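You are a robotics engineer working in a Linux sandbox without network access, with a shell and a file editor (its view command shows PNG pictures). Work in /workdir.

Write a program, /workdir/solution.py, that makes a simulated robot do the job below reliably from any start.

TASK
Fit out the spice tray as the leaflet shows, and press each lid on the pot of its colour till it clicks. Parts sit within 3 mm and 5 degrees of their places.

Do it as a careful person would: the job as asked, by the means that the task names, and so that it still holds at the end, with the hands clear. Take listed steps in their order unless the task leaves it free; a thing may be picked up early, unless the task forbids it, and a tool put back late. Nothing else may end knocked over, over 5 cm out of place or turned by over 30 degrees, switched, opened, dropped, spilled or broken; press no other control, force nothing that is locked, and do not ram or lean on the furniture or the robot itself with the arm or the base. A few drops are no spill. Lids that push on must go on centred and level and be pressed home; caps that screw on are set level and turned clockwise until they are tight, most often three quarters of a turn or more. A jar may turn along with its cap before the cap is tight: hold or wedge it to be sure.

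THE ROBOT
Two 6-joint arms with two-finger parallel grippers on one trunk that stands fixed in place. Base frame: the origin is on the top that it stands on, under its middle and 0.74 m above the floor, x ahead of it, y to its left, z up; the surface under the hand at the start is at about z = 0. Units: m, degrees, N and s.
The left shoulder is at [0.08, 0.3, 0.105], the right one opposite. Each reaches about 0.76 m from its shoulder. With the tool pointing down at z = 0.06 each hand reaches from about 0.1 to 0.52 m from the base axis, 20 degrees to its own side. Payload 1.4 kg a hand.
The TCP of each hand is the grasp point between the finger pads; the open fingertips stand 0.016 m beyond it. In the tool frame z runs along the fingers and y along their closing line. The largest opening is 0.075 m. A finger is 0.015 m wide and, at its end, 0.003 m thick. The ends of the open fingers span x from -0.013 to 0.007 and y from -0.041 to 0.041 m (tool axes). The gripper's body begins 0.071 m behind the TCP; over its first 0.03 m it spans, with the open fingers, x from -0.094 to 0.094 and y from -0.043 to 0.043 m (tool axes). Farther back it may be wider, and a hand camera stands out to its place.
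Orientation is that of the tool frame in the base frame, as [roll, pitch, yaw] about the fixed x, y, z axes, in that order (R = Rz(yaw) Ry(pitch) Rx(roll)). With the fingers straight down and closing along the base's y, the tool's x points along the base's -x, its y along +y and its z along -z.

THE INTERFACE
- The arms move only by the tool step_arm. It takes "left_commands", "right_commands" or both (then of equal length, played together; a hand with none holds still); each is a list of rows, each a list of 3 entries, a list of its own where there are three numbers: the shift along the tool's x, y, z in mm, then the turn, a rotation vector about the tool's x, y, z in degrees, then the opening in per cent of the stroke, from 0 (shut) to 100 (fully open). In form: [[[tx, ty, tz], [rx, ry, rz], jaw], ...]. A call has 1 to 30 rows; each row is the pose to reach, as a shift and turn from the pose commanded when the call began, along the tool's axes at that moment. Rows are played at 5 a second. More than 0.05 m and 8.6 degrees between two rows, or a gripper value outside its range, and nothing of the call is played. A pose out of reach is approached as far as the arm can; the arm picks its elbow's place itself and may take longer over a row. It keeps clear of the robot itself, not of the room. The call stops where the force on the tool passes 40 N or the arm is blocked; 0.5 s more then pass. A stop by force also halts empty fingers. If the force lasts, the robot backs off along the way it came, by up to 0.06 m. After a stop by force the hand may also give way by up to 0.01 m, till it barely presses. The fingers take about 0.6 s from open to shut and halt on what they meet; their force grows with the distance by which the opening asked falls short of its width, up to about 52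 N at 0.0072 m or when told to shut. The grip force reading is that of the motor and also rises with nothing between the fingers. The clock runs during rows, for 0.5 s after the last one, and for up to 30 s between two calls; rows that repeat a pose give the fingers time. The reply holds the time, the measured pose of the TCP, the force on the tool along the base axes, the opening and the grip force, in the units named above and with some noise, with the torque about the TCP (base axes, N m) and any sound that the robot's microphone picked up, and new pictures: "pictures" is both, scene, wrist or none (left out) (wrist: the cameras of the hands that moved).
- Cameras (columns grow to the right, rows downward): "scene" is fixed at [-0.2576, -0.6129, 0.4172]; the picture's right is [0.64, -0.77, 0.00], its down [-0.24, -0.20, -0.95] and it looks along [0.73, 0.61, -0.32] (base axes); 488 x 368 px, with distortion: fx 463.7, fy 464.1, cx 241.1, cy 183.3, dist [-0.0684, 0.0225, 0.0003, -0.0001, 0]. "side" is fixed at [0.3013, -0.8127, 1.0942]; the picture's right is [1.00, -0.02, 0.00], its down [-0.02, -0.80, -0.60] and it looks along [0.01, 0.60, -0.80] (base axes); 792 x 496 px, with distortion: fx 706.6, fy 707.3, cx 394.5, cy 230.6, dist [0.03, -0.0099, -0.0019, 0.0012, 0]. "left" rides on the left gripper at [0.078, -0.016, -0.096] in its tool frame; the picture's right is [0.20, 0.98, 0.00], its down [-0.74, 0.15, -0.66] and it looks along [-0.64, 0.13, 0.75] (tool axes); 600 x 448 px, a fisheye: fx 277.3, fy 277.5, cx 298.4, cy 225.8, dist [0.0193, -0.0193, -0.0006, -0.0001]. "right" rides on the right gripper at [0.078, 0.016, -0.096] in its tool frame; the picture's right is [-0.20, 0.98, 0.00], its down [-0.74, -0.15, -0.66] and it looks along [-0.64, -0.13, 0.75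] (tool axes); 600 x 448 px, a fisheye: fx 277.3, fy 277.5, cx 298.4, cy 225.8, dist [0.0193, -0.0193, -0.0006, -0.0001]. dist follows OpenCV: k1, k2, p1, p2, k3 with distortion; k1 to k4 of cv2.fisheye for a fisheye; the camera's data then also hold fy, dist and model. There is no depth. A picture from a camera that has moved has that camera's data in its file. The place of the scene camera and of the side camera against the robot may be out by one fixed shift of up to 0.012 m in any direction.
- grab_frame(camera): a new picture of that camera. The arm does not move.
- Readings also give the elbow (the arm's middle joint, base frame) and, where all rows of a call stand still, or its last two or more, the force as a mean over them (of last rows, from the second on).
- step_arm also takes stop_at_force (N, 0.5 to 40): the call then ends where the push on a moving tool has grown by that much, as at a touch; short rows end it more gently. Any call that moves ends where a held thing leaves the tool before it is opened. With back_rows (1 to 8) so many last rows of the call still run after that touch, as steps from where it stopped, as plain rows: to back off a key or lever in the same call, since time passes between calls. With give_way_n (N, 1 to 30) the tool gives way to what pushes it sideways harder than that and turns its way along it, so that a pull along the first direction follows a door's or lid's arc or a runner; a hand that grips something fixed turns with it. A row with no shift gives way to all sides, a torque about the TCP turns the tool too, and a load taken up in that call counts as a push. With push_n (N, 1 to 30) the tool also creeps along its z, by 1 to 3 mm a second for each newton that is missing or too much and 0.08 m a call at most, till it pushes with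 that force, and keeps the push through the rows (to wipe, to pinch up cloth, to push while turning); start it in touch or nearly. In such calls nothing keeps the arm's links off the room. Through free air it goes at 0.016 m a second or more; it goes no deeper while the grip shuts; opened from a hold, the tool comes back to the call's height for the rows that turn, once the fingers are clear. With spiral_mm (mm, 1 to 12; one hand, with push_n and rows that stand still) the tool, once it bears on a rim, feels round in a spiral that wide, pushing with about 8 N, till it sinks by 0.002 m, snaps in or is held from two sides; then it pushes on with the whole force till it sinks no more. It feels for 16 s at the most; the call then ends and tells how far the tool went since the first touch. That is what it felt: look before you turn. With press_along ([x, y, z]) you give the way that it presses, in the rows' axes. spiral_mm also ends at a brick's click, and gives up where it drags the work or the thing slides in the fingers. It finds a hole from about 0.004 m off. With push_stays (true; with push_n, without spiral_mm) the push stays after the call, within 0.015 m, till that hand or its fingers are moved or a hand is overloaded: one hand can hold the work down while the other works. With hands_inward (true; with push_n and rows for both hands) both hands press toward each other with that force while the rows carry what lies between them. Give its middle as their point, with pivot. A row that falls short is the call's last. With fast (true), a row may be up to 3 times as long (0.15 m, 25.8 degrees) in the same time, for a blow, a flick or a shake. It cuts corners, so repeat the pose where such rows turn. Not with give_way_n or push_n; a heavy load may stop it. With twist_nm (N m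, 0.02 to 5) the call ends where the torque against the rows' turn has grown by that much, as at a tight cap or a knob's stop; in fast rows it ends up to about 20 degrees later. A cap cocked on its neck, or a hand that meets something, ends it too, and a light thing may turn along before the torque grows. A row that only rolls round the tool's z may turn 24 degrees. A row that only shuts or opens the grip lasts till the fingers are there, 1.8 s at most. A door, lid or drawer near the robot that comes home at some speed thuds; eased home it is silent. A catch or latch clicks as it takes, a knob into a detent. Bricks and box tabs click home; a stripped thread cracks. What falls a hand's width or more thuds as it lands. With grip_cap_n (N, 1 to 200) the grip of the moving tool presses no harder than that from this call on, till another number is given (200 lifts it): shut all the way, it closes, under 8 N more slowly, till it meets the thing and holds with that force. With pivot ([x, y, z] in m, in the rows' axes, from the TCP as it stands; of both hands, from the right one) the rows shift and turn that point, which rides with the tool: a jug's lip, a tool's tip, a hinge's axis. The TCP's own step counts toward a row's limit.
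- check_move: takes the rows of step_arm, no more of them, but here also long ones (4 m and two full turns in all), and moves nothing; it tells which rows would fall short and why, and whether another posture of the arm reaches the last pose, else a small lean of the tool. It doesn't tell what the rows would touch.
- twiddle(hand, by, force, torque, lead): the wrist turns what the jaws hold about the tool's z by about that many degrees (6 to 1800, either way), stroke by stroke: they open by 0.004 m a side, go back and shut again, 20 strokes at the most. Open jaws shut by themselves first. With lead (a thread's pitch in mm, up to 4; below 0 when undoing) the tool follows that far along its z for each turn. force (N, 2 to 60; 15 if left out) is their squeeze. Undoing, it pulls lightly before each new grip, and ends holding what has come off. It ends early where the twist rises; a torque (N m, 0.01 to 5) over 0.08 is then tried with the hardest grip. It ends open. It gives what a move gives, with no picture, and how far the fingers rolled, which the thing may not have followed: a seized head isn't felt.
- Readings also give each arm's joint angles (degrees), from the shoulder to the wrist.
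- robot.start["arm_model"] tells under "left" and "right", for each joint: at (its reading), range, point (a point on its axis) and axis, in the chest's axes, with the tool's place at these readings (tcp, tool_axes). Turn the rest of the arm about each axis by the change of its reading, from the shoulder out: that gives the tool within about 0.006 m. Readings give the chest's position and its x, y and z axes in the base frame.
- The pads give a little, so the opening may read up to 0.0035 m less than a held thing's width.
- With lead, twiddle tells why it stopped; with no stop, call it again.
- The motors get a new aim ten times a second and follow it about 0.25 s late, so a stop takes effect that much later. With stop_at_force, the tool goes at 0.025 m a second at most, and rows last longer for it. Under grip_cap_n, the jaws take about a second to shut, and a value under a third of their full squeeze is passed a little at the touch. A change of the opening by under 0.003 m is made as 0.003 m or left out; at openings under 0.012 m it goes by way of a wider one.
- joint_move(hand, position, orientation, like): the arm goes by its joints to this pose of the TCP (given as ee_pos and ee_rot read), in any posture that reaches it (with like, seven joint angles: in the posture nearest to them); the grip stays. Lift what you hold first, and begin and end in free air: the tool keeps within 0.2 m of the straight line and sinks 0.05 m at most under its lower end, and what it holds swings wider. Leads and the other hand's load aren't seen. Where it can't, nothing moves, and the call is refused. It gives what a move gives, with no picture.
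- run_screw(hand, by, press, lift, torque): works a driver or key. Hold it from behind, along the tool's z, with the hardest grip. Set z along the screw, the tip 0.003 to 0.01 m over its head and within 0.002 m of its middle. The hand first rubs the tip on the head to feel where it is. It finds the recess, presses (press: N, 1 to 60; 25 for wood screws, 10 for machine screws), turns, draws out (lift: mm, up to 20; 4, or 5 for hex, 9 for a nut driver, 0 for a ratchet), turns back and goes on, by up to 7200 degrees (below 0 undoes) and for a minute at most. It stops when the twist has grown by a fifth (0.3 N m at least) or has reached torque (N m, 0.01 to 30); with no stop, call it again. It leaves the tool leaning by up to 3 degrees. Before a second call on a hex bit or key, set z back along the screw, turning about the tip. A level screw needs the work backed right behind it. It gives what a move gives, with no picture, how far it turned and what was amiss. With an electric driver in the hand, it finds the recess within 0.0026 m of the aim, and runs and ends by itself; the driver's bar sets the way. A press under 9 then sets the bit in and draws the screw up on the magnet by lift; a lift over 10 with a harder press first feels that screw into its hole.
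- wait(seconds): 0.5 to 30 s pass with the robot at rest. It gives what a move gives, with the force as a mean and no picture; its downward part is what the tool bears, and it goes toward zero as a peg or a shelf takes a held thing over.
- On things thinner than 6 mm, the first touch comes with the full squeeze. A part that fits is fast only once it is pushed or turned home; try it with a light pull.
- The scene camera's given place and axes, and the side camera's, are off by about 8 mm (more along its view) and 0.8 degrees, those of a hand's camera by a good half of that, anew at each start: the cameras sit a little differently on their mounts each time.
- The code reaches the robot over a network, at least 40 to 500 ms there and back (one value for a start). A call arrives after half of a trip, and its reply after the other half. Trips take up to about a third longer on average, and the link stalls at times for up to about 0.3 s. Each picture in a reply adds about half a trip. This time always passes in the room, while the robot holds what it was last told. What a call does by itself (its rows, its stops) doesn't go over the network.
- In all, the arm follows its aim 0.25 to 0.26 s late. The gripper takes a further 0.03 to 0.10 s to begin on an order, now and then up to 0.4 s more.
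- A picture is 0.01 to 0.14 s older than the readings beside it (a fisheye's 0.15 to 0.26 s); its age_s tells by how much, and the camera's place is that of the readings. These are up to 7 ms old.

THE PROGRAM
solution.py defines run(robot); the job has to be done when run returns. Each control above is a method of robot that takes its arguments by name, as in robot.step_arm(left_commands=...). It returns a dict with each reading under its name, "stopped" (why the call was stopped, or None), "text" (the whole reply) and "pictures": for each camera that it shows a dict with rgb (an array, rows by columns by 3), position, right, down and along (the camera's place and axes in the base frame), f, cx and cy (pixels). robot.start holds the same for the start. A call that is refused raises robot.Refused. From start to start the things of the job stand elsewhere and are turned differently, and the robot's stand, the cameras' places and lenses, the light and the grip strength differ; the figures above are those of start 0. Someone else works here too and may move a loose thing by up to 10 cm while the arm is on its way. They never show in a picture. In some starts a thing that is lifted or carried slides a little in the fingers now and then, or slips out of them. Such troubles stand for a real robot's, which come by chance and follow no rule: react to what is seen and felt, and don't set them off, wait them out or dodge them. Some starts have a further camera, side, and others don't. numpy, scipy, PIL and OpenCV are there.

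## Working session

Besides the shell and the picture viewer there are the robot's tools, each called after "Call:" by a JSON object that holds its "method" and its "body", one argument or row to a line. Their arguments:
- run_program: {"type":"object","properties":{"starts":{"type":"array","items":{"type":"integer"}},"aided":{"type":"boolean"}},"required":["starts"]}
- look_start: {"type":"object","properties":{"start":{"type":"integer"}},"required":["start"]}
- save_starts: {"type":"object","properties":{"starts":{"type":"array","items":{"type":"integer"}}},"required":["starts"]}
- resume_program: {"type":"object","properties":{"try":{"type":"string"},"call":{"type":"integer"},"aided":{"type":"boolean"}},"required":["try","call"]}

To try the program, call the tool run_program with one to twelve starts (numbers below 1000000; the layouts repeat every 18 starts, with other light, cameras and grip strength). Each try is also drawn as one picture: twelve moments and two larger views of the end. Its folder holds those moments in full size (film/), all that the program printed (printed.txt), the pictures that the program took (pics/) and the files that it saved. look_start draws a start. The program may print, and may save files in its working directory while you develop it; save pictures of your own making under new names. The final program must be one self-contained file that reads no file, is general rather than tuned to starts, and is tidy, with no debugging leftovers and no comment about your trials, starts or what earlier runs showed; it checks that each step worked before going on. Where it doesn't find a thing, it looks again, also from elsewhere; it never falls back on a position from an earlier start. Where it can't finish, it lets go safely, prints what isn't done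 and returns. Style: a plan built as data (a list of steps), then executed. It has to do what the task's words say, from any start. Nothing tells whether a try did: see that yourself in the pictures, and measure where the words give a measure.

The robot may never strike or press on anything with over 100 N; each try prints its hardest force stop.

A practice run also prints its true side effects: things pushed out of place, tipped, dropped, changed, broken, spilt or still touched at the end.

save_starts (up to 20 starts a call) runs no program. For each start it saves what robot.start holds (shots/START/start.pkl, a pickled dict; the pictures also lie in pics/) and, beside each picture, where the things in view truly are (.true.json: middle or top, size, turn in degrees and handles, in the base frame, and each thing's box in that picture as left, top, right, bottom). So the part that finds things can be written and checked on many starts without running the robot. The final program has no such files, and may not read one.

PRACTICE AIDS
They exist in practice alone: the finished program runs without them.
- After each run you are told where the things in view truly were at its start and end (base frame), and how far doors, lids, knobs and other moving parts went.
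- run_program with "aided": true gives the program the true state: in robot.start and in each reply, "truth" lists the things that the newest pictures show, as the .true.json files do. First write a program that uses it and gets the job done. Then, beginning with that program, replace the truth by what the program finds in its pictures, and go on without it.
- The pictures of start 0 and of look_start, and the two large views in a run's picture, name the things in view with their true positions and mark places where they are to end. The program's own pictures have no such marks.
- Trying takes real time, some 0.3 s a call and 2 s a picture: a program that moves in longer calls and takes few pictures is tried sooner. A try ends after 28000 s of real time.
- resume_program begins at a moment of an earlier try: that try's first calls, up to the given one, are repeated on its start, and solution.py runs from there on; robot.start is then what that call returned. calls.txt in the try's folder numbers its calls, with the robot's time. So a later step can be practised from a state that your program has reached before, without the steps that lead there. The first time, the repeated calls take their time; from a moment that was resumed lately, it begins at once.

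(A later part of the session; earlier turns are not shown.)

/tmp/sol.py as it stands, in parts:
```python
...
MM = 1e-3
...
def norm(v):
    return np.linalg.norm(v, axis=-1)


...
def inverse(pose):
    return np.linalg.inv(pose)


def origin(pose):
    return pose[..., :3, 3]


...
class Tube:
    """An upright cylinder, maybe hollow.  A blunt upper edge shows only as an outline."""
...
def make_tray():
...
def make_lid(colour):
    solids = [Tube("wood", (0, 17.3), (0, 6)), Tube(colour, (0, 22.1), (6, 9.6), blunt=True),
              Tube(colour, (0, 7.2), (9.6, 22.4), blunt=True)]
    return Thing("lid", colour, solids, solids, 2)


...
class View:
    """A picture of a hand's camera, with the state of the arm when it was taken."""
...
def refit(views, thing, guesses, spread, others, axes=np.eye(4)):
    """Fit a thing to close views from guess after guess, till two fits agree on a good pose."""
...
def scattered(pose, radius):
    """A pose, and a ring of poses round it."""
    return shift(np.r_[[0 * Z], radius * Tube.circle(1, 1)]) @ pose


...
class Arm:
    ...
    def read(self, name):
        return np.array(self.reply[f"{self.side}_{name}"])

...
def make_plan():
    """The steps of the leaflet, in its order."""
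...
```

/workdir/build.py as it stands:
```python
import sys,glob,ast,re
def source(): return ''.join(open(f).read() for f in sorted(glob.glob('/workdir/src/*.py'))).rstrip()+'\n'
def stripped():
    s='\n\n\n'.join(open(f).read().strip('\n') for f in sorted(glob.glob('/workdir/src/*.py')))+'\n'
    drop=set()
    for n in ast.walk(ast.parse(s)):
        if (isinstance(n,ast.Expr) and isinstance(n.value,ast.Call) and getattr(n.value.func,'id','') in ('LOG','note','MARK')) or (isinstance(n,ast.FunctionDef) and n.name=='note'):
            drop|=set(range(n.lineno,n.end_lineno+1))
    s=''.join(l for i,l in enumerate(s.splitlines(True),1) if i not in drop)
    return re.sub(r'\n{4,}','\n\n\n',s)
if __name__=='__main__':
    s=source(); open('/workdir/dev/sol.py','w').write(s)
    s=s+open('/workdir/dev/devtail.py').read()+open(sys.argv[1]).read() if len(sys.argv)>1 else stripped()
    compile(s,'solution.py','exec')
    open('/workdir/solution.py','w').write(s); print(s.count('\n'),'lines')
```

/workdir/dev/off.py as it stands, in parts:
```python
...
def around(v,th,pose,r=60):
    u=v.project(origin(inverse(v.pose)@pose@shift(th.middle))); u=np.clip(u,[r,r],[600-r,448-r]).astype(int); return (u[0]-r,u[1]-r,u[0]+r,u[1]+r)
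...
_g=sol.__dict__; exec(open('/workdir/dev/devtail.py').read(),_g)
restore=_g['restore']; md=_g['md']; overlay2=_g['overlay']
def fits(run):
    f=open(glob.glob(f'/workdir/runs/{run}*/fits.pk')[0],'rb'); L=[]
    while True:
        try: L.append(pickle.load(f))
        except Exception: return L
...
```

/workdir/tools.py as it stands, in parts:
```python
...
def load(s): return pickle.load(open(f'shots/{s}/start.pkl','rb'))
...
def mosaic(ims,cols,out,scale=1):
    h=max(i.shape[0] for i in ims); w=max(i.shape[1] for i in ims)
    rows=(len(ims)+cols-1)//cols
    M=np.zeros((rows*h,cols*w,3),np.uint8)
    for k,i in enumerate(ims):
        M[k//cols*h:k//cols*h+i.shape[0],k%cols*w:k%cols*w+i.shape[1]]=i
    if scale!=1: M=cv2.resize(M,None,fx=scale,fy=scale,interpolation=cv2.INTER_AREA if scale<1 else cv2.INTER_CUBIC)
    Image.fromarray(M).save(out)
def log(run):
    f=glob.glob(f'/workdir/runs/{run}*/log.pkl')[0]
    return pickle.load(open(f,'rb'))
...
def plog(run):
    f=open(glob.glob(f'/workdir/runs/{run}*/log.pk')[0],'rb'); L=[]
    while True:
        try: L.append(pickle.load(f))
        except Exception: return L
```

```bash
cd /workdir; ls runs/044_start119; grep -n "s12\|s13\|SETBACK" runs/044_start119/dev.txt | head; sed -n '/s12/,/s13/p' runs/044_start119/dev.txt | cut -c1-190 | head -120
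```

```text
calls.txt
ck_s0_18.pk
ck_s10_186.pk
ck_s11_201.pk
ck_s12_223.pk
ck_s13_313.pk
ck_s14_385.pk
ck_s15_415.pk
ck_s16_436.pk
ck_s17_465.pk
ck_s18_486.pk
ck_s19_490.pk
ck_s1_48.pk
ck_s20_493.pk
ck_s21_497.pk
ck_s22_501.pk
ck_s23_504.pk
ck_s24_508.pk
ck_s2_49.pk
ck_s3_79.pk
ck_s4_80.pk
ck_s5_114.pk
ck_s6_115.pk
ck_s7_134.pk
ck_s8_153.pk
ck_s9_169.pk
dev.txt
film
film.png
fits.pk
log.pk
pics
printed.txt
solution.py
264:[223 t411] checkpoint s12
275:[233 t431] SETBACK the tray is not where it was
287:[246 t469] SETBACK the tray is not where it was
355:[313 t590] checkpoint s13
[223 t411] checkpoint s12
[226 t0] plan green lid ('left', np.float64(4.1))
[227 t418] confirm green lid l moved [ 1.4  0.1 -0.4  0.2  0.5 -0. ] z 14.2 tilt 1.4 [0.52 0.47]
[228 t420] confirm green lid l moved [ 0.7  1.7  0.  -1.   2.  -0. ] z 14.3 tilt 3.4 [0.51 0.49]
[230 t424] grasp miss [-0.29 -0.01  4.55 -0.02  0.24 -0.07] width 0.0142 50.2
[231 t426] load green lid l moved [ 3.6  0.1 -4.6  0.   0.5 -0. ] z 44.4 tilt 4.7 [0.94 0.94]
[231 t426] put 1.804812556908927
[232 t429] tray tray l moved [ 3.6 -2.3  0.5 -0.5 -0.   0.1] z 1.9 tilt 0.3 [0.76]
[232 t429] load green lid l moved [-0.  -0.1  0.  -0.   0.   0. ] z 90.5 tilt 0.5 [0.56 0.65]
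[232 t429] measure [-2.82 -3.95 43.34  0.44 -0.16 -0.23] F [-3.1  3.4 -2. ]
[233 t431] tray tray l moved [ 8.4 -7.5 -0.1  0.   0.3 -0.3] z 1.8 tilt 0.4 [0.3]
[233 t431] SETBACK the tray is not where it was
[236 t439] load green lid l moved [ 0.9  0.1 -1.4 -0.   0.7  0. ] z 85.9 tilt 0.7 [0.75 0.75]
[242 t455] tray tray r moved [-1.9  0.2 -2.6  0.2  0.1 -0.3] z -0.7 tilt 0.2 [0.87]
[242 t455] put 1.821892431859832
[244 t464] tray tray l moved [ 0.9 -0.2  1.8  0.2 -0.2  0.3] z 1.1 tilt 0.1 [0.83]
[244 t464] load green lid l moved [ 0.  -0.1  0.   0.   0.  -0. ] z 85.8 tilt 0.1 [0.71 0.71]
[244 t464] measure [ 2.74  5.32 39.81 -0.16 -0.13  0.52] F [-0.8  1.6 -1.2]
[245 t466] tray tray l moved [ 2.4 -4.6  3.8 -0.5 -0.2 -0.3] z 4.8 tilt 0.5 [0.71]
[245 t466] load green lid l moved [ 0. -0.  0.  0.  0. -0.] z 73.0 tilt 0.4 [0.65 0.69]
[245 t466] measure [-6.64  0.88 22.59  0.09  0.89  0.06] F [-2.4  2.9 -1.5]
[245 t466] placed green pot l moved [-0.2  0.6  0.  -0.  -0.   0. ] z 13.3 tilt 0.5 [0.58]
[246 t469] tray tray l moved [-8.5 11.8 -4.2  0.3  0.3 -1.2] z 0.7 tilt 0.1 [0.2]
[246 t469] SETBACK the tray is not where it was
[249 t476] load green lid l moved [ 0.  0.  0.  0. -0. -0.] z 96.5 tilt 0.4 [0.75 0.75]
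[255 t491] tray tray r moved [-3.5  4.9 -5.7  0.3  0.4 -0.1] z -0.8 tilt 0.1 [0.88]
[255 t491] put 1.807048729263854
[257 t500] tray tray l moved [ 0.4 -0.3  1.7  0.1 -0.1  0.4] z 0.9 tilt 0.0 [0.81]
[257 t500] load green lid l moved [-0.  0.  0.  0.  0. -0.] z 86.9 tilt 0.8 [0.76 0.74]
[257 t500] measure [ 2.44  6.   41.06  0.2  -0.78  0.46] F [-0.7  1.  -0.2]
[258 t502] tray tray l moved [  5.9 -20.7   0.2  -0.3  -0.4  -0.7] z 1.1 tilt 0.5 [0.51]
[258 t502] load green lid l moved [-0.  0.  0.  0.  0. -0.] z 77.9 tilt 0.3 [0.63 0.66]
[258 t502] measure [-20.57   8.1   31.27  -0.18   0.22   0.37] F [-2.1  2.3 -1.7]
[258 t502] placed green pot l moved [ 5.7  4.2  0.  -0.   0.  -0. ] z 9.6 tilt 0.6 [0.36]
[259 t508] tray tray l moved [-5.2 18.5  0.8  0.2  0.3  0.4] z 1.9 tilt 0.2 [0.71]
[259 t508] load green lid l moved [ 0. -0. -0.  0.  0. -0.] z 53.0 tilt 1.1 [0.69 0.7 ]
[259 t508] measure [16.93 -6.51  5.94 -0.19  1.26 -0.19] F [ 1.9 -2.2  0.8]
[262 t514] tray tray l moved [-0.7  3.6 -1.4 -0.1  0.1  0.2] z 0.5 tilt 0.2 [0.82]
[262 t514] load green lid l moved [ 0. -0. -0.  0.  0. -0.] z 55.2 tilt 0.4 [0.66 0.71]
[262 t514] measure [ 2.84 -1.19  9.53  0.28 -0.11 -0.02] F [-0.5  0.2  0.9]
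[265 t518] tray tray l moved [-0.2 -0.2 -0.1 -0.1  0.  -0.1] z 0.4 tilt 0.3 [0.74]
[265 t518] load green lid l moved [ 0.  0.  0.  0. -0. -0.] z 53.4 tilt 0.3 [0.63 0.71]
[265 t518] measure [-0.09  0.81  7.74  0.42  0.19  0.13] F [-1.   0.3 -0.9]
[266 t520] press 2 [-0.7  0.7  2.6] False [-1.14  0.42 -5.26  0.37 -0.32  0.29]
[267 t521] tray tray l moved [-0.3  0.4 -1.   0.   0.1  0. ] z -0.6 tilt 0.2 [0.73]
[267 t521] load green lid l moved [ 0.  0. -0.  0. -0. -0.] z 50.9 tilt 0.5 [0.68 0.7 ]
[267 t521] measure [-0.3   0.62  6.38 -0.11 -0.32 -0.34] F [-0.8  1.4  2.3]
[269 t525] tray tray l moved [ 1.5 -3.8  4.  -0.  -0.4  0. ] z 3.4 tilt 0.4 [0.72]
[269 t525] load green lid l moved [ 0.  0.  0.  0.  0. -0.] z 73.1 tilt 0.3 [0.7  0.72]
[269 t525] measure [-4.5   0.33 24.26 -0.45  0.49 -0.06] F [ 0.3 -0.2 -0.2]
[269 t525] placed green pot l moved [-5.7 -4.3  0.  -0.  -0.   0. ] z 11.8 tilt 0.4 [0.58]
[270 t528] tray tray l moved [-6.6  7.9 -9.   1.1  1.1 -0.1] z -5.6 tilt 1.2 [0.79]
[270 t528] load green lid l moved [ 0. -0.  0.  0. -0. -0.] z 71.7 tilt 1.3 [0.74 0.75]
[270 t528] measure [11.25  1.29 33.82  0.11 -2.44  0.07] F [ 1.7 -1.7  1.1]
[275 t536] tray tray l moved [ 4.5 -4.2  5.6 -1.2 -0.7 -0.1] z 0.1 tilt 0.3 [0.83]
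[275 t536] load green lid l moved [-0.  0.  0.  0. -0. -0.] z 46.6 tilt 0.9 [0.59 0.77]
[275 t536] measure [-4.71 -0.55  1.34  0.22  1.12  0.09] F [-0.3  0.3  0.6]
[281 t542] tray tray l moved [ 0.3 -0.   0.6  0.2 -0.2  0.2] z 0.7 tilt 0.1 [0.84]
[281 t542] load green lid l moved [ 0.  0.  0.  0. -0. -0.] z 54.1 tilt 0.3 [0.69 0.74]
[281 t542] measure [-0.62 -0.22  8.34 -0.28  0.05 -0.1 ] F [-0.2  0.6 -0.6]
[282 t544] press 2 [-1.2  0.9  0.7] False [-0.82  1.   -3.9   0.01 -0.29 -0.09]
[283 t545] tray tray l moved [-0.1  0.1 -0.8 -0.   0.1  0.1] z -0.2 tilt 0.1 [0.74]
[283 t545] load green lid l moved [ 0. -0. -0.  0.  0. -0.] z 49.3 tilt 0.6 [0.63 0.67]
[283 t545] measure [-0.53  0.59  4.33 -0.22 -0.45 -0.18] F [-1.1  0.8  1.3]
[285 t548] tray tray l moved [ 3.5 -5.7  6.4 -0.6 -0.5 -0.1] z 6.3 tilt 0.9 [0.71]
[285 t548] load green lid l moved [ 0. -0. -0.  0.  0. -0.] z 77.9 tilt 1.0 [0.65 0.71]
[285 t548] measure [-5.27  0.5  25.59 -0.25 -0.11 -0.04] F [-2.3  2.6 -0.9]
[285 t548] placed green pot l moved [-2.5  1.2 -0.  -0.  -0.   0. ] z 15.2 tilt 0.9 [0.66]
[286 t554] tray tray l moved [-3.3  4.8 -5.7  0.6  0.5  0.1] z 0.5 tilt 0.1 [0.7]
[286 t554] load green lid l moved [-0.  0.  0.  0.  0. -0.] z 63.9 tilt 0.1 [0.64 0.68]
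[286 t554] measure [ 4.07 -1.28 18.25  0.11  0.25 -0.11] F [ 0.  -0.3  0.1]
[291 t560] tray tray l moved [ 1.   1.2  0.3 -0.1 -0.  -0. ] z 0.8 tilt 0.2 [0.8]
[291 t560] load green lid l moved [ 0. -0. -0.  0.  0. -0.] z 54.0 tilt 0.2 [0.66 0.73]
[291 t560] measure [ 0.47 -0.75  7.94 -0.03  0.1   0.25] F [ 0.7 -1.1  0.8]
[292 t562] press 2 [ 0.8 -1.1  2.6] False [ 1.35  0.08 -1.47  0.18  0.14 -0.22]
[293 t563] tray tray l moved [-0.4 -0.2 -1.1 -0.1  0.  -0.1] z -0.3 tilt 0.3 [0.82]
[293 t563] load green lid l moved [ 0. -0. -0.  0.  0. -0.] z 46.4 tilt 0.3 [0.6  0.73]
[293 t563] measure [-1.33 -1.05  1.49 -0.15  0.22  0.23] F [-0.1 -0.2  2.5]
[294 t567] press 21 [-0.1 -0.6 19.5] True [ 7.06 -2.16  5.09  0.45  1.53 -0.14]
[295 t570] press 2 [-0.9  1.4 -0.3] False [ 2.96  0.45 -0.12  0.18  0.54 -0.05]
[296 t572] tray tray l moved [-0.3  0.4  0.3  0.1 -0.1  0. ] z -0.0 tilt 0.2 [0.8]
[296 t572] placed green lid l moved [ 0.1 -0.1 -0.  -0.   0.  -0. ] z 45.1 tilt 0.2 [0.66]
[296 t572] MISS green lid [-3.62 -2.14  0.  ] [-0.9  0.7  0.6]
[302 t578] press 2 [-0.1  1.1  1.1] False [ 0.28 -0.67  0.6  -0.36  0.31  0.1 ]
[303 t580] tray tray l moved [-1.4 -1.2 -0.3  0.   0.  -0. ] z -0.4 tilt 0.2 [0.81]
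[303 t580] placed green lid l moved [-0.2  0.2 -0.   0.   0.  -0. ] z 44.8 tilt 0.1 [0.76]
[303 t580] MISS green lid [-1.25  0.84  0.  ] [-1.4  1.1  1.5]
[309 t586] press 2 [-1.7  1.7  0.1] False [ 0.78  0.15 -0.42 -0.18 -0.19  0.1 ]
[310 t587] tray tray l moved [ 0.2  0.   0.2 -0.1  0.1 -0.1] z -0.2 tilt 0.2 [0.83]
[310 t587] placed green lid l moved [-0.  0. -0.  0.  0. -0.] z 45.0 tilt 0.2 [0.76]
[310 t587] MISS green lid [-0.72 -0.22  0.  ] [-0.4  1.1  2.2]
[313 t590] checkpoint s13
```

```bash
cd /workdir; cat /tmp/st.py; cat dev/devtail.py | head -80
```

```text
import glob,re,numpy as np
rows=[]
for d in sorted(glob.glob('runs/044_start*')):
    L=open(d+'/dev.txt').read().splitlines(); cur=None
    for i,l in enumerate(L):
        m=re.search(r'placed (\w+) pot (\w) moved \[(.*?)\].*\[([\d. ]+)\]',l)
        if m and i>1 and 'lid' in L[i-2] and 'load' in L[i-2]:
            cur=dict(run=d[5:],col=m[1],arm=m[2],mv=np.array(m[3].split(),float)[:2],sup=float(m[4].split()[0]),land=[],leaps=0,looks=0,ok=False); rows.append(cur); continue
        if cur:
            if ' load ' in l:
                v=np.array(re.search(r'moved \[(.*?)\]',l)[1].split(),float); cur['looks']+=1; cur['leaps']+= abs(v[4])>4
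            if 'press 2 ' in l and i+3<len(L) and 'measure' in L[i+3]:
                cur['land'].append(np.array(re.search(r'measure \[(.*?)\]',L[i+3])[1].split(),float)[[0,1,2,4]].round(1).tolist())
            if re.search(r'press 2[16]',l) and 'True' in l: cur['ok']=True; cur=None
            elif 'SETBACK' in l: cur=None
print(len(rows),'first try',sum(r['ok'] and len(r['land'])==1 for r in rows))
for r in rows:
    if len(r['land'])!=1 or not r['ok'] or r['sup']<.4 or r['leaps']: print(r['run'],r['col'],r['arm'],r['mv'],r['sup'],r['ok'],'leaps',r['leaps'],'/',r['looks'],r['land'])
z=np.array([r['land'][-1] for r in rows if r['ok'] and r['land']]); print(np.percentile(z,[2,10,50,90,98],axis=0))
print(np.percentile([r['sup'] for r in rows],[2,10,25,50]))


# ======== development only ========
import pickle as _pickle, time as _time, os as _os, types as _types, glob as _glob
np.set_printoptions(precision=2, suppress=True, linewidth=200)
class _Proxy:
    def __init__(s, robot):
        s._r = robot; s.start = robot.start; s.Refused = robot.Refused; s.n = 0
        s.f = open('log.pk', 'wb'); _pickle.dump(('start', {}, robot.start), s.f)
        s.last = robot.start; DEV['robot'] = s
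    def __getattr__(s, name):
        def call(**kw):
            r = getattr(s._r, name)(**kw); s.n += 1; s.last = r
            _pickle.dump((name, kw, r), s.f); s.f.flush()
            if r.get('truth'): TRUTH.update({(t['name'] if t['name'] != 'short divider' else t['name'] + str(i)): t for i, t in enumerate(r['truth'])})
            return r
        return call
TRUTH = {}; DEV = {}
class _P(_pickle.Pickler):
    def persistent_id(s, o):
        if isinstance(o, _Proxy): return ('robot',)
        if isinstance(o, (type, _types.FunctionType)) and globals().get(o.__name__) is o: return ('g', o.__name__)
        if isinstance(o, View): return ('none',)
        if isinstance(o, dict) and 'pictures' in o and 'clock' in o and o['pictures']: return ('v', {k: v for k, v in o.items() if k != 'pictures'})
class _U(_pickle.Unpickler):
    def persistent_load(s, p): return DEV.get('robot') if p[0] == 'robot' else globals()[p[1]] if p[0] == 'g' else p[1] if p[0] == 'v' else None
def checkpoint(tag, state):
    n = DEV['robot'].n
    with open('ck_%s_%d.pk' % (tag, n), 'wb') as f: _P(f).dump((n, state))
    LOG('checkpoint', tag)
def restore(run, tag):
    f = sorted(_glob.glob('/workdir/runs/%s*/ck_%s_*.pk' % (run, tag)))[0]
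    n, state = _U(open(f, 'rb')).load()
    if DEV.get('robot'): DEV['robot'].n = n
    b = state[0]
    if not hasattr(b, 'witness'):
        b.witness = None
        st = _pickle.load(open(_glob.glob('/workdir/runs/%s*/log.pk' % run)[0], 'rb'))[2]
        for a in b.arms: a.chain = Chain(st, a.side)
    for t in b.fixtures + b.parts + [b.tray]:
        t.dropped = getattr(t, 'dropped', False); t.placed = t.placed or t.kind == 'tray'
        t.tried = [x for x in getattr(t, 'tried', []) if isinstance(x, tuple)]
    for t in b.parts + [b.tray]:
        new = make_tray() if t.kind == 'tray' else make_pot(t.colour) if t.kind == 'pot' else make_lid(t.colour) if t.kind == 'lid' else make_divider(t.kind)
        for k, v in new.__dict__.items():
            if k not in ('pose', 'merit', 'placed', 'tried') or k not in t.__dict__: setattr(t, k, v)
    for t in b.fixtures:
        for so in t.solids: so.blunt = False
    for a in b.arms: a.fell_short = False
    return state
def md(s): return np.r_[s[:3] / MM, s[3:] / DEG]
def LOG(*a):
    r = DEV['robot']
    with open('dev.txt', 'a') as f: print('[%d t%.0f]' % (r.n, r.last.get('clock', 0)), *a, file=f)
def overlay(v, items, scale=2, box=None, g=.75):
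    a = (255 * (np.clip(v.image, 0, 255) / 255) ** g).astype(np.uint8); x0, y0, x1, y1 = box or (0, 0, 600, 448)
    x0 = max(0, x0); y0 = max(0, y0)
    a = cv2.resize(a[y0:y1, x0:x1], None, fx=scale, fy=scale, interpolation=cv2.INTER_CUBIC)
    for th, pose, oth in items:
        p, _, _ = visible_edges(v, th, pose, oth)
        for u in v.project(carry(inverse(v.pose) @ pose, p)) if len(p) else ():
            c = (int(round((u[0] - x0 + .5) * scale - .5)), int(round((u[1] - y0 + .5) * scale - .5))); cv2.circle(a, c, 1 if scale > 2 else 0, (0, 255, 255), -1)
    return a
def note(what, thing, view, pose, *scores):
    if 'robot' not in DEV: return
    if what in ('stock', 'find'):
        if what == 'stock' and pose is None: return
        LOG(what, thing.name, None if pose is None else (origin(pose @ shift(thing.middle)) / MM).round(0), None if pose is None else 'tilt %.0f' % (tilt_of(pose) / DEG), np.array(scores)); return
    before = view.tool @ view.arm.grip if what == 'load' else thing.pose
    anchor = frame(view.tool[:3, :3] if what == 'load' else np.eye(3), origin(before @ shift(thing.middle)))
    LOG(what, thing.name, view.arm.side[0], 'moved', md(to_step(inverse(anchor) @ pose @ inverse(before) @ anchor)).round(1), 'z %.1f tilt %.1f' % (pose[2, 3] / MM, tilt_of(pose) / DEG), np.array(scores))
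    with open('fits.pk', 'ab') as f: _pickle.dump((DEV['robot'].n, what, thing.name, view.arm.side, view.pose, view.tool, before, pose, scores), f)
def MARK(bench, plan):
    if 'robot' in DEV: checkpoint('s%d' % (24 - len(plan)), (bench, plan))
def carry_on(robot, run, k, stop=99):
    robot = _Proxy(robot); bench, plan = restore(run, 's%d' % k); plan = plan[-(24 - k):]
    MARK(bench, plan)
    while plan and 24 - len(plan) < stop and persist(bench, plan[0].skill, plan[0]):
        plan.pop(0); MARK(bench, plan)
    persist(bench, withdraw)
```

```bash
cd /workdir; cat > dev/t_119.py <<'E'
from off import *
L=plog('044_start119')
for i in [231,232,233,234,244,245,246,247,257,258,259,260,269,270,271,285,286,287]:
    n,kw,r=L[i]
    c=kw.get('left_commands')
    p=(r.get('pictures') or {}).get('left')
    print(i,n,len(c) if c else None, np.round(c[-1][0],1) if c else None, 'pos',np.array(r['left_ee_pos'])*1000,'j',r['left_joint angles'],'t',r['clock'], 'age',p and p.get('age_s'))
print(L[233][2]['text'])
print(L[233][2]['pictures']['left'].keys())
E
cd dev; python t_119.py
```

```text
231 step_arm 4 [-13.   -1.5 -32.5] pos [341.5 201.2  79.7] j [18.5, -3.6, 0.0, 118.6, 43.5, 90.4, 7.6] t 425.7 age 0.24
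232 step_arm 13 [-102.1 -303.5    4.9] pos [ 376.3 -115.2  129.5] j [52.4, 48.1, 0.0, 36.5, 69.1, 88.3, -2.9] t 429.1 age 0.234
233 step_arm 5 [-10.2   4.   19.8] pos [ 389.5 -127.8  123.1] j [52.0, 56.9, 0.0, 21.6, 74.3, 87.8, -3.1] t 431.4 age 0.217
234 step_arm 2 [-2.9 -0.2 -6.2] pos [ 389.5 -127.1  122.4] j [51.9, 56.9, 0.0, 21.8, 74.3, 87.6, -3.2] t 436.8 age None
244 step_arm 19 [ 146.4 -505.2   31. ] pos [ 387.1 -116.   124. ] j [51.4, 50.1, 0.0, 34.1, 69.0, 88.0, -2.9] t 463.7 age 0.229
245 step_arm 4 [-6.5 -5.9 14.3] pos [ 388.3 -128.   111.1] j [52.2, 55.5, 0.0, 26.9, 71.3, 88.1, -2.9] t 465.5 age 0.247
246 step_arm 4 [11.5 -0.6  1.5] pos [ 381.4 -120.6  102.4] j [52.3, 47.4, 0.0, 44.2, 61.7, 88.3, -2.9] t 469.0 age 0.231
247 step_arm 2 [ 1.3 -0.8  1.8] pos [ 381.  -120.2  103.1] j [52.4, 47.1, 0.0, 44.5, 61.7, 88.4, -2.9] t 473.2 age None
257 step_arm 19 [ 145.2 -506.1   35.7] pos [ 386.5 -115.   125.3] j [51.5, 47.9, 0.0, 38.1, 66.5, 88.1, -3.1] t 500.3 age 0.226
258 step_arm 4 [-6.3 -6.4 15.9] pos [ 388.4 -128.4  116.2] j [52.1, 55.0, 0.0, 27.0, 71.1, 87.9, -3.1] t 502.0 age 0.227
259 step_arm 4 [ 2.8 -1.2 15.5] pos [ 390.3 -132.7   90.9] j [52.3, 56.3, 0.0, 30.2, 68.0, 87.9, -3.1] t 508.4 age 0.227
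260 step_arm 3 [14.8  7.  -9.7] pos [ 384.9 -117.2   98.5] j [51.7, 45.3, 0.0, 49.1, 58.0, 88.0, -3.4] t 512.2 age None
269 step_arm 5 [-19.5  -9.3  -4.1] pos [ 387.2 -127.5  111.3] j [52.1, 53.9, 0.0, 30.2, 69.5, 87.6, -2.9] t 525.1 age 0.244
270 step_arm 4 [11.7 -0.4  3.3] pos [ 383.2 -121.7  110.3] j [52.1, 46.5, 0.0, 44.4, 61.2, 87.9, -2.8] t 528.0 age 0.25
271 step_arm 4 [21.4 -0.8 18.6] pos [ 377.6 -115.3   84.2] j [52.3, 45.1, 0.0, 52.3, 56.8, 88.4, -2.8] t 532.0 age None
285 step_arm 4 [-17.3  -1.   -4.1] pos [ 387.7 -127.9  116.5] j [52.1, 52.0, 0.0, 32.7, 67.6, 87.6, -3.0] t 548.5 age 0.24
286 step_arm 4 [14.9  0.3  3.4] pos [ 380.  -118.4  102. ] j [52.2, 46.4, 0.0, 46.0, 61.0, 88.0, -3.0] t 553.9 age 0.222
287 step_arm 3 [8.2 1.6 7.3] pos [ 378.5 -113.9   88.8] j [52.1, 44.4, 0.0, 52.6, 56.7, 88.0, -3.1] t 556.0 age None
clock: 431.4
left_ee_pos: [0.3895, -0.1278, 0.1231]
left_ee_rot: [-179.4, 27.2, 124.5]
left_contact_force: [-2.6, 2.0, -1.0]
left_mean force: [-1.97, 2.16, -0.59]
left_ft_torque: [-0.03, -0.02, 0.0]
left_gripper_width: 0.0142
left_grip_force: 49.7
left_joint angles: [52.0, 56.9, 0.0, 21.6, 74.3, 87.8, -3.1]
left_elbow: [0.209, 0.1102, 0.2489]
right_ee_pos: [0.2636, -0.3946, 0.2021]
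right_ee_rot: [177.2, 20.9, 151.1]
right_contact_force: [0.4, 0.6, 1.1]
right_mean force: [0.33, -0.02, 0.42]
right_ft_torque: [-0.03, 0.02, -0.04]
right_gripper_width: 0.0494
right_grip_force: 0.1
right_joint angles: [-26.8, -17.2, 0.0, 101.3, 74.9, 87.9, 1.9]
right_elbow: [0.008, -0.274, 0.357]
left joints allow a turn about the tool's z of: [110.0, -120.0]
chest position: [0.0001, 0.0001, 0.105]
chest axes: [[1.0, 0.0, 0.0], [0.0, 1.0, 0.0], [0.0, 0.0, 1.0]]
dict_keys(['position', 'right', 'down', 'along', 'f', 'cx', 'cy', 'fy', 'dist', 'model', 'age_s', 'rgb'])
```

```bash
cd /workdir; cat > dev/t_lag.py <<'E'
from off import *
import glob
rows=[]
for d in sorted(glob.glob('/workdir/runs/044_start*'))+sorted(glob.glob('/workdir/runs/043_start*')):
    run=d.split('/')[-1]
    f=open(d+'/log.pk','rb'); J=[]
    while True:
        try: n,kw,r=pickle.load(f)
        except Exception: break
        J.append((n,{h:(len(kw.get(h+'_commands',[])), r.get(h+'_joint angles')) for h in('left','right')}))
    last=None
    for f in fits(run):
        if f[1]!='tray': continue
        n,side=f[0],f[3]
        mv=origin(f[7])-origin(f[6])
        k,j=J[n][1][side]; jp=J[n-1][1][side][1]
        if j is not None and jp is not None and last==side and k: rows.append((run,n,k,j[3],j[3]-jp[3],max(abs(np.array(j)-jp)),norm(mv)/MM,f[8][0]))
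        last=side
pickle.dump(rows,open('/tmp/lag.pk','wb'))
A=np.array([r[2:] for r in rows])
for lo,hi in((0,30),(30,40),(40,50),(50,60),(60,80),(80,100),(100,180)):
    for name,s in(('hold',A[:,0]<=3),('short',(A[:,0]>3)&(A[:,0]<8)),('long',A[:,0]>=8)):
        m=s&(A[:,1]>=lo)&(A[:,1]<hi)
        if m.any(): print(lo,hi,name,m.sum(),np.percentile(A[m,4],[50,90,100]),np.percentile(A[m,5],[0,10,50]))
for r in rows:
    if r[6]>7 and r[2]<8: print(r[0],r[1],np.array(r[2:]))
E
cd dev; python t_lag.py
```

```text
0 30 short 4 [ 8.86 18.51 21.65] [0.3  0.35 0.49]
30 40 short 9 [ 4.2  15.89 19.29] [0.71 0.71 0.74]
30 40 long 3 [4.1  4.56 4.67] [0.75 0.77 0.83]
40 50 hold 9 [0.68 1.89 6.  ] [0.74 0.76 0.79]
40 50 short 20 [ 0.85  8.9  15.28] [0.2  0.76 0.82]
40 50 long 3 [1.51 1.98 2.09] [0.82 0.82 0.84]
50 60 hold 88 [0.52 1.25 8.63] [0.68 0.74 0.81]
50 60 short 43 [0.59 1.53 2.72] [0.7  0.78 0.84]
50 60 long 17 [1.29 1.95 2.6 ] [0.77 0.79 0.85]
60 80 hold 391 [0.54 1.16 2.12] [0.68 0.76 0.84]
60 80 short 203 [0.68 1.66 2.54] [0.67 0.79 0.85]
60 80 long 72 [1.64 3.05 4.22] [0.71 0.77 0.85]
80 100 hold 289 [0.57 1.16 1.89] [0.68 0.78 0.84]
80 100 short 69 [0.57 1.72 2.49] [0.75 0.79 0.83]
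80 100 long 49 [1.41 2.38 4.91] [0.75 0.79 0.86]
100 180 hold 55 [0.6  1.18 1.59] [0.66 0.76 0.83]
100 180 short 20 [0.45 0.99 1.67] [0.73 0.76 0.84]
100 180 long 11 [2.68 3.92 4.09] [0.78 0.8  0.84]
044_start119 233 [  5.    21.6  -14.9   14.9   11.19   0.3 ]
044_start119 246 [ 4.   44.2  17.3  17.3  15.28  0.2 ]
044_start119 258 [  4.    27.   -11.1   11.1   21.65   0.51]
044_start119 259 [ 4.   30.2   3.2   3.2  19.29  0.71]
044_start119 270 [ 4.   44.4  14.2  14.2  14.    0.79]
044_start119 275 [ 3.   52.6  -0.1   0.1   8.63  0.83]
044_start119 285 [  4.    32.7  -15.9   15.9    9.48   0.71]
044_start119 286 [ 4.   46.   13.3  13.3   8.33  0.7 ]
044_start119 323 [ 5.   36.8  10.7  10.7  15.04  0.78]
```

```bash
cd /workdir; cp -r src src_bak12; cat src/a_geometry.py | sed -n 95,191p; cat dev/ed.py
```

```text
    """The pose a share of the straight way from start to end."""
    return start @ from_step(share * to_step(inverse(start) @ end))


def distance_between(a, b):
    """How far apart two poses put points that lie a finger's length round their origins."""
    points = 40 * MM * np.r_[np.eye(3), -np.eye(3)]
    return norm(carry(a, points) - carry(b, points)).max(-1)


def angle_about(axis, a, b):
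    return np.arctan2(dot(axis, np.cross(a, b)), dot(a, b) - dot(a, axis) * dot(b, axis))


def tilt_of(pose):
    return np.arccos(np.clip(pose[..., 2, 2], -1, 1))


def heading(vector):
    return np.arctan2(vector[..., 1], vector[..., 0])


def grid(*axes):
    """All combinations of the given values, as one flat array for each argument."""
    return [a.ravel() for a in np.meshgrid(*axes, indexing="ij")]


def along(corners, count=6):
    """Points on the lines from each corner to the next."""
    return np.concatenate(np.linspace(corners[:-1], corners[1:], count))


FINGERS_DOWN = turn(Y, np.pi)


# ---------------------------------------------------------------- kinematics

class Chain:
    """Closed-form kinematics of an arm: a swivel, three parallel hinges and a wrist."""

    def __init__(self, start, side):
        model = start["arm_model"][side]
        chest = frame(np.array(start["chest axes"]).T, start["chest position"])
        used = [i for i, (low, high) in enumerate(model["range"]) if high > low]
        self.rest = np.radians(model["at"])[used]
        self.range = np.radians(model["range"])[used]
        points = carry(chest, np.array(model["point"])[used])
        axes = unit(rotate(chest, np.array(model["axis"])[used]))
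        self.tool = chest @ frame(np.array(model["tool_axes"]).T, model["tcp"])
        # The model's figures are rounded: square them up, so that the closed form is exact.
        hinge = unit(square_to(axes[1], axes[0]))
        bend = unit(square_to(axes[4], hinge))
        self.axes = np.array([axes[0], hinge, hinge, hinge, bend, unit(square_to(axes[5], bend))])
        points[4:] = points[4] + bend * dot(points[5] - points[4], bend)
        self.points = points[0] + square_to(points - points[0], hinge)
        self.base, self.wrist = self.points[0] * [1, 1, 0], self.points[4]
        straight = self.rest[2] - angle_about(self.axes[1], *np.diff(self.points[1:4], axis=0))
        self.range[2, 0] = max(self.range[2, 0], straight + 18 * DEG)

    def link(self, joints, count):
        """How the part of the arm behind so many joints has moved from its rest."""
        pose = np.eye(4)
        for i in range(count):
            pose = pose @ turn(self.axes[i], joints[..., i] - self.rest[i], self.points[i])
        return pose

    def forward(self, joints):
        return self.link(joints, 6) @ self.tool

    def solve(self, pose):
        """The joint angles for a pose; beyond reach, the elbow's are out of range."""
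        swivel, hinge, _, _, bend, roll = self.axes
        shoulder, elbow, cuff = self.points[1:4]
        motion = pose @ inverse(self.tool)
        wrist = rotate(motion, self.wrist) + origin(motion)
        first = angle_about(swivel, self.wrist - self.base, wrist - self.base)
        motion = turn(swivel, -first, self.base) @ motion
        wrist = rotate(motion, self.wrist) + origin(motion)
        pointing = rotate(motion, roll)
        fifth = (np.arcsin(np.clip(dot(pointing, hinge), -1, 1)) - np.arcsin(dot(roll, hinge))
                 ) * np.sign(dot(np.cross(bend, roll), hinge))
        pitch = angle_about(hinge, roll, pointing)
        sixth = angle_about(roll, rotate(inverse(motion), hinge), rotate(turn(bend, -fifth), hinge))
        span = wrist - rotate(turn(hinge, pitch), self.wrist - cuff) - shoulder
        upper, fore = elbow - shoulder, cuff - elbow
        cosine = (norm(span) ** 2 - norm(upper) ** 2 - norm(fore) ** 2) / (
            2 * norm(upper) * norm(fore))
        third = np.arccos(np.clip(cosine, -1, 1)) - angle_about(hinge, upper, fore)
        second = angle_about(hinge, upper + rotate(turn(hinge, third), fore), span)
        fourth = pitch - second - third
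        return self.rest + np.stack([first, second, third, fourth, fifth, sixth], -1)

    def margin(self, joints):
        """How far the nearest joint is from its end."""
        return np.minimum(joints - self.range[:, 0], self.range[:, 1] - joints).min(-1)


def sub(path, old, new, count=1):
    p='/workdir/src/'+path+'.py'; s=open(p).read()
    assert s.count(old)>=1, (path, old[:60])
    assert count!=1 or s.count(old)==1, ('many', path, old[:60])
    open(p,'w').write(s.replace(old,new))
def between(path, a, b, new):
    p='/workdir/src/'+path+'.py'; s=open(p).read(); i=s.index(a); j=s.index(b,i) if b else len(s)
    open(p,'w').write(s[:i]+new+s[j:])
```

```bash
cd /workdir; cat > dev/t_cap.py <<'E'
from off import *
import glob,sys
def capped(colour):
    l=make_lid(colour)
    l.solids=l.solids[1:]+[Tube("wood",(0,21.8),(-2,5.3)),Tube(colour,(0,21.8),(-36,-2))]
    return l
out=[]
for run in sys.argv[1].split(','):
    L=plog(run); ck=sorted(glob.glob(f'/workdir/runs/{run}*/ck_*')); bench=_g['_U'](open(ck[0],'rb')).load()[1][0] if 0 else restore(run,'s0')[0]
    plan=make_plan(); tray=make_tray(); F=fits(run); done=set()
    for k,f in enumerate(F):
        if f[1]!='placed' or not f[2].endswith('lid'): continue
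        t=[g for g in F[:k] if g[1]=='tray' and g[0]==f[0]][-1]
        arm=[a for a in bench.arms if a.side==f[3]][0]; r=L[f[0]][2]; arm.reply=r; v=View(arm,r['pictures'][f[3]])
        W=v.pose@inverse(f[4]); tray.pose=W@t[7]; col=f[2].split()[0]; done.add(col)
        old,new=[tray],[tray]
        for s in plan[:18]:
            if s.skill is tamp: continue
            s.part.pose=tray.pose@s.place; s.part.placed=True
            if s.part.kind=='lid':
                if s.part.colour in done and s.part.colour!=col:
                    c=capped(s.part.colour); c.pose=s.part.pose; c.placed=True; new.append(c); old.append(s.part)
                if s.part.colour==col: place=s.place
            else:
                old.append(s.part)
                if not(s.part.kind=='pot' and s.part.colour in done): new.append(s.part)
        th=capped(col); arm.load=th if arm.width<0.02 and arm.read('grip_force')>20 else None
        pose,sup=refit([v],th,scattered(W@f[6],2*MM),(2,2,.1,.1,.1,.1),new,tray.pose)
        m=lambda p:origin(inverse(tray.pose)@p-place)[:2]/MM
        out.append((run,f[0],col,arm.load is not None,m(W@f[7]),f[8][0],m(pose),sup))
        o=out[-1]; print(*o[:4],o[4],'%.2f'%o[5],o[6],'%.2f'%o[7],'***' if norm(o[4]-o[6])>1 else '')
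pickle.dump(out,open('/tmp/cap_%s.pk'%sys.argv[2],'wb'))
E
cd dev; time python t_cap.py 044_start121 a
```

```text
044_start121 306 green True [ 1.68 -0.31] 0.59 [ 0.95 -0.56] 0.64 
044_start121 314 green True [-0.84 -0.67] 0.57 [-1.97 -1.19] 0.65 ***
044_start121 336 yellow True [-1.16 -2.79] 0.79 [ 0.01 -1.46] 0.52 ***
044_start121 344 yellow True [-0.01 -0.77] 0.79 [ 0.37 -0.39] 0.49 
044_start121 366 red True [0.27 1.07] 0.59 [0.1  1.23] 0.63 
044_start121 370 red True [-0.39  0.67] 0.50 [-0.47  0.81] 0.61 
044_start121 390 black True [-0.06  0.05] 0.68 [ 0.06 -0.13] 0.74 
044_start121 410 orange True [-2.47 -1.87] 0.67 [-1.09 -0.95] 0.71 ***
044_start121 416 orange True [-0.51 -2.46] 0.67 [ 1.24 -1.5 ] 0.70 ***
044_start121 421 orange True [ 0.67 -0.76] 0.62 [2.12 0.24] 0.66 ***
044_start121 445 blue True [-0.65  2.06] 0.70 [-0.74  2.04] 0.76 
044_start121 450 blue True [-0.66  1.79] 0.72 [-0.73  1.74] 0.78 
044_start121 455 blue True [0.38 0.92] 0.70 [0.32 0.89] 0.79 
044_start121 462 green False [-2.42 -1.67] 0.47 [-2.32 -1.74] 0.63 
044_start121 462 green False [-2.46 -1.71] 0.48 [-2.31 -1.75] 0.63 
044_start121 463 green False [-2.05 -0.57] 0.37 [-2.16 -1.41] 0.60 
044_start121 469 green True [-2.31 -0.88] 0.57 [-2.19 -1.08] 0.70 
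044_start121 477 green True [-0.72 -0.47] 0.52 [-0.55 -0.67] 0.69 
044_start121 480 green False [-1.57 -0.33] 0.42 [-0.31 -0.89] 0.62 ***
044_start121 483 yellow False [-1.65 -0.8 ] 0.48 [-1.43 -1.01] 0.39 
044_start121 483 yellow False [-1.73 -0.82] 0.49 [-1.46 -1.06] 0.39 
044_start121 484 yellow False [-1.64 -0.48] 0.45 [-1.16 -1.15] 0.37 
044_start121 489 yellow True [-1.16 -2.5 ] 0.56 [-1.73 -0.97] 0.39 ***
044_start121 495 yellow True [-0.92 -0.75] 0.61 [-1.48  0.83] 0.48 ***
044_start121 499 yellow True [0.03 0.4 ] 0.65 [-0.73  1.83] 0.45 ***
044_start121 502 yellow False [-0.05  1.87] 0.48 [0.12 1.6 ] 0.37 
044_start121 502 yellow False [-0.05  1.93] 0.48 [-1.83  4.9 ] 0.41 ***
044_start121 503 yellow False [1.09 0.43] 0.54 [0.22 1.81] 0.39 ***
044_start121 508 yellow True [1.22 0.12] 0.66 [0.23 1.7 ] 0.46 ***
044_start121 515 yellow True [1.21 0.07] 0.60 [0.22 1.57] 0.45 ***
044_start121 519 yellow True [ 1.26 -0.08] 0.60 [0.36 1.46] 0.41 ***
044_start121 525 yellow True [0.38 0.32] 0.64 [-0.51  1.87] 0.44 ***
044_start121 528 yellow False [-0.5   1.71] 0.48 [-0.28  1.22] 0.46 
044_start121 532 red False [-0.39  0.56] 0.57 [-0.47  0.74] 0.67 
044_start121 536 black False [ 1.95 -2.35] 0.49 [ 0.95 -0.75] 0.56 ***
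044_start121 536 black False [ 2.06 -2.62] 0.46 [ 0.93 -0.77] 0.56 ***
044_start121 537 black False [ 0.38 -0.23] 0.50 [ 0.7  -0.61] 0.56 
044_start121 541 black True [ 0.63 -0.09] 0.53 [ 0.91 -0.29] 0.64 
044_start121 544 black False [ 2.27 -2.06] 0.56 [ 1.05 -0.5 ] 0.56 ***
044_start121 544 black False [ 2.3  -2.05] 0.56 [ 1.08 -0.5 ] 0.56 ***
044_start121 545 black False [ 2.46 -2.47] 0.53 [ 0.86 -0.48] 0.51 ***
044_start121 549 black True [ 0.56 -0.  ] 0.53 [ 0.85 -0.29] 0.61 
044_start121 552 black False [ 2.36 -2.28] 0.46 [ 1.08 -0.43] 0.58 ***
044_start121 552 black False [ 2.41 -2.33] 0.46 [ 1.04 -0.47] 0.57 ***
044_start121 553 black False [ 2.5  -2.38] 0.49 [ 1.17 -0.4 ] 0.53 ***
044_start121 558 black True [-0.04 -0.6 ] 0.57 [ 0.17 -0.94] 0.61 
044_start121 568 black False [-1.16 -2.03] 0.42 [-0.23 -2.25] 0.56 
044_start121 568 black False [-1.24 -2.08] 0.44 [-0.25 -2.27] 0.55 ***
044_start121 569 black False [ 0.67 -4.37] 0.46 [-0.38 -2.18] 0.55 ***
044_start121 573 black True [ 0.01 -0.93] 0.54 [ 0.07 -1.46] 0.57 
044_start121 576 black False [ 1.12 -3.77] 0.46 [ 0.09 -1.78] 0.54 ***
044_start121 576 black False [ 1.14 -3.78] 0.46 [ 0.08 -1.8 ] 0.55 ***
044_start121 577 black False [ 1.2  -3.93] 0.52 [ 0.04 -1.58] 0.53 ***
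044_start121 582 black True [-0.37 -1.37] 0.55 [-0.39 -1.87] 0.60 
044_start121 588 black True [-2.19  0.65] 0.54 [-2.06  0.28] 0.61 
044_start121 597 black True [-0.44  1.37] 0.58 [-0.45  0.84] 0.59 
044_start121 602 black True [0.27 0.41] 0.54 [ 0.37 -0.04] 0.56 
044_start121 605 black False [ 1.75 -2.21] 0.50 [ 0.65 -0.11] 0.55 ***
044_start121 605 black False [ 1.76 -2.24] 0.50 [ 0.69 -0.11] 0.56 ***
044_start121 606 black False [ 1.72 -2.37] 0.50 [0.54 0.01] 0.59 ***
044_start121 610 black True [-0.1   0.17] 0.53 [-0.   -0.18] 0.57 
044_start121 620 black False [-0.14  0.09] 0.42 [ 0.49 -0.26] 0.52 
044_start121 623 orange False [ 0.28 -1.23] 0.46 [ 0.64 -1.97] 0.61 
044_start121 627 blue False [1.23 0.27] 0.60 [0.98 0.12] 0.73 
real	0m35.920s
user	0m35.219s
sys	0m0.867s
```

```bash
cd /workdir; cat > dev/t_cap2.py <<'E'
from off import *
import glob,sys
def capped(colour):
    l=make_lid(colour)
    l.solids=l.solids[1:]+[Tube("wood",(0,21.8),(-2,5.3)),Tube(colour,(0,21.8),(-36,-2))]
    return l
run=sys.argv[1]; want=list(map(int,sys.argv[2].split(',')))
L=plog(run); bench=restore(run,'s0')[0]; F=fits(run); tray=make_tray(); ims=[]; seen=set()
for k,f in enumerate(F):
    if f[1]!='placed' or not f[2].endswith('lid') or f[0] not in want or f[0] in seen: continue
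    seen.add(f[0])
    t=[g for g in F[:k] if g[1]=='tray' and g[0]==f[0]][-1]
    arm=[a for a in bench.arms if a.side==f[3]][0]; r=L[f[0]][2]; arm.reply=r; v=View(arm,r['pictures'][f[3]])
    W=v.pose@inverse(f[4]); tray.pose=W@t[7]; col=f[2].split()[0]
    th=capped(col); held=arm.width<0.02 and arm.read('grip_force')>20; arm.load=th if held else None
    pose,sup=refit([v],th,scattered(W@f[6],2*MM),(2,2,.1,.1,.1,.1),[tray],tray.pose)
    box=around(v,th,pose,70)
    ims.append(overlay2(v,[],3,box)); b=overlay2(v,[(th,pose,[tray])],3,box)
    o=make_lid(col); arm.load=o if held else None
    ims+= [overlay2(v,[(o,W@f[7],[tray])],3,box),b]
mosaic(ims,3,'pics/m.png')
E
cd dev; python t_cap2.py 044_start121 416,508,502
```

```text
(no output)
```

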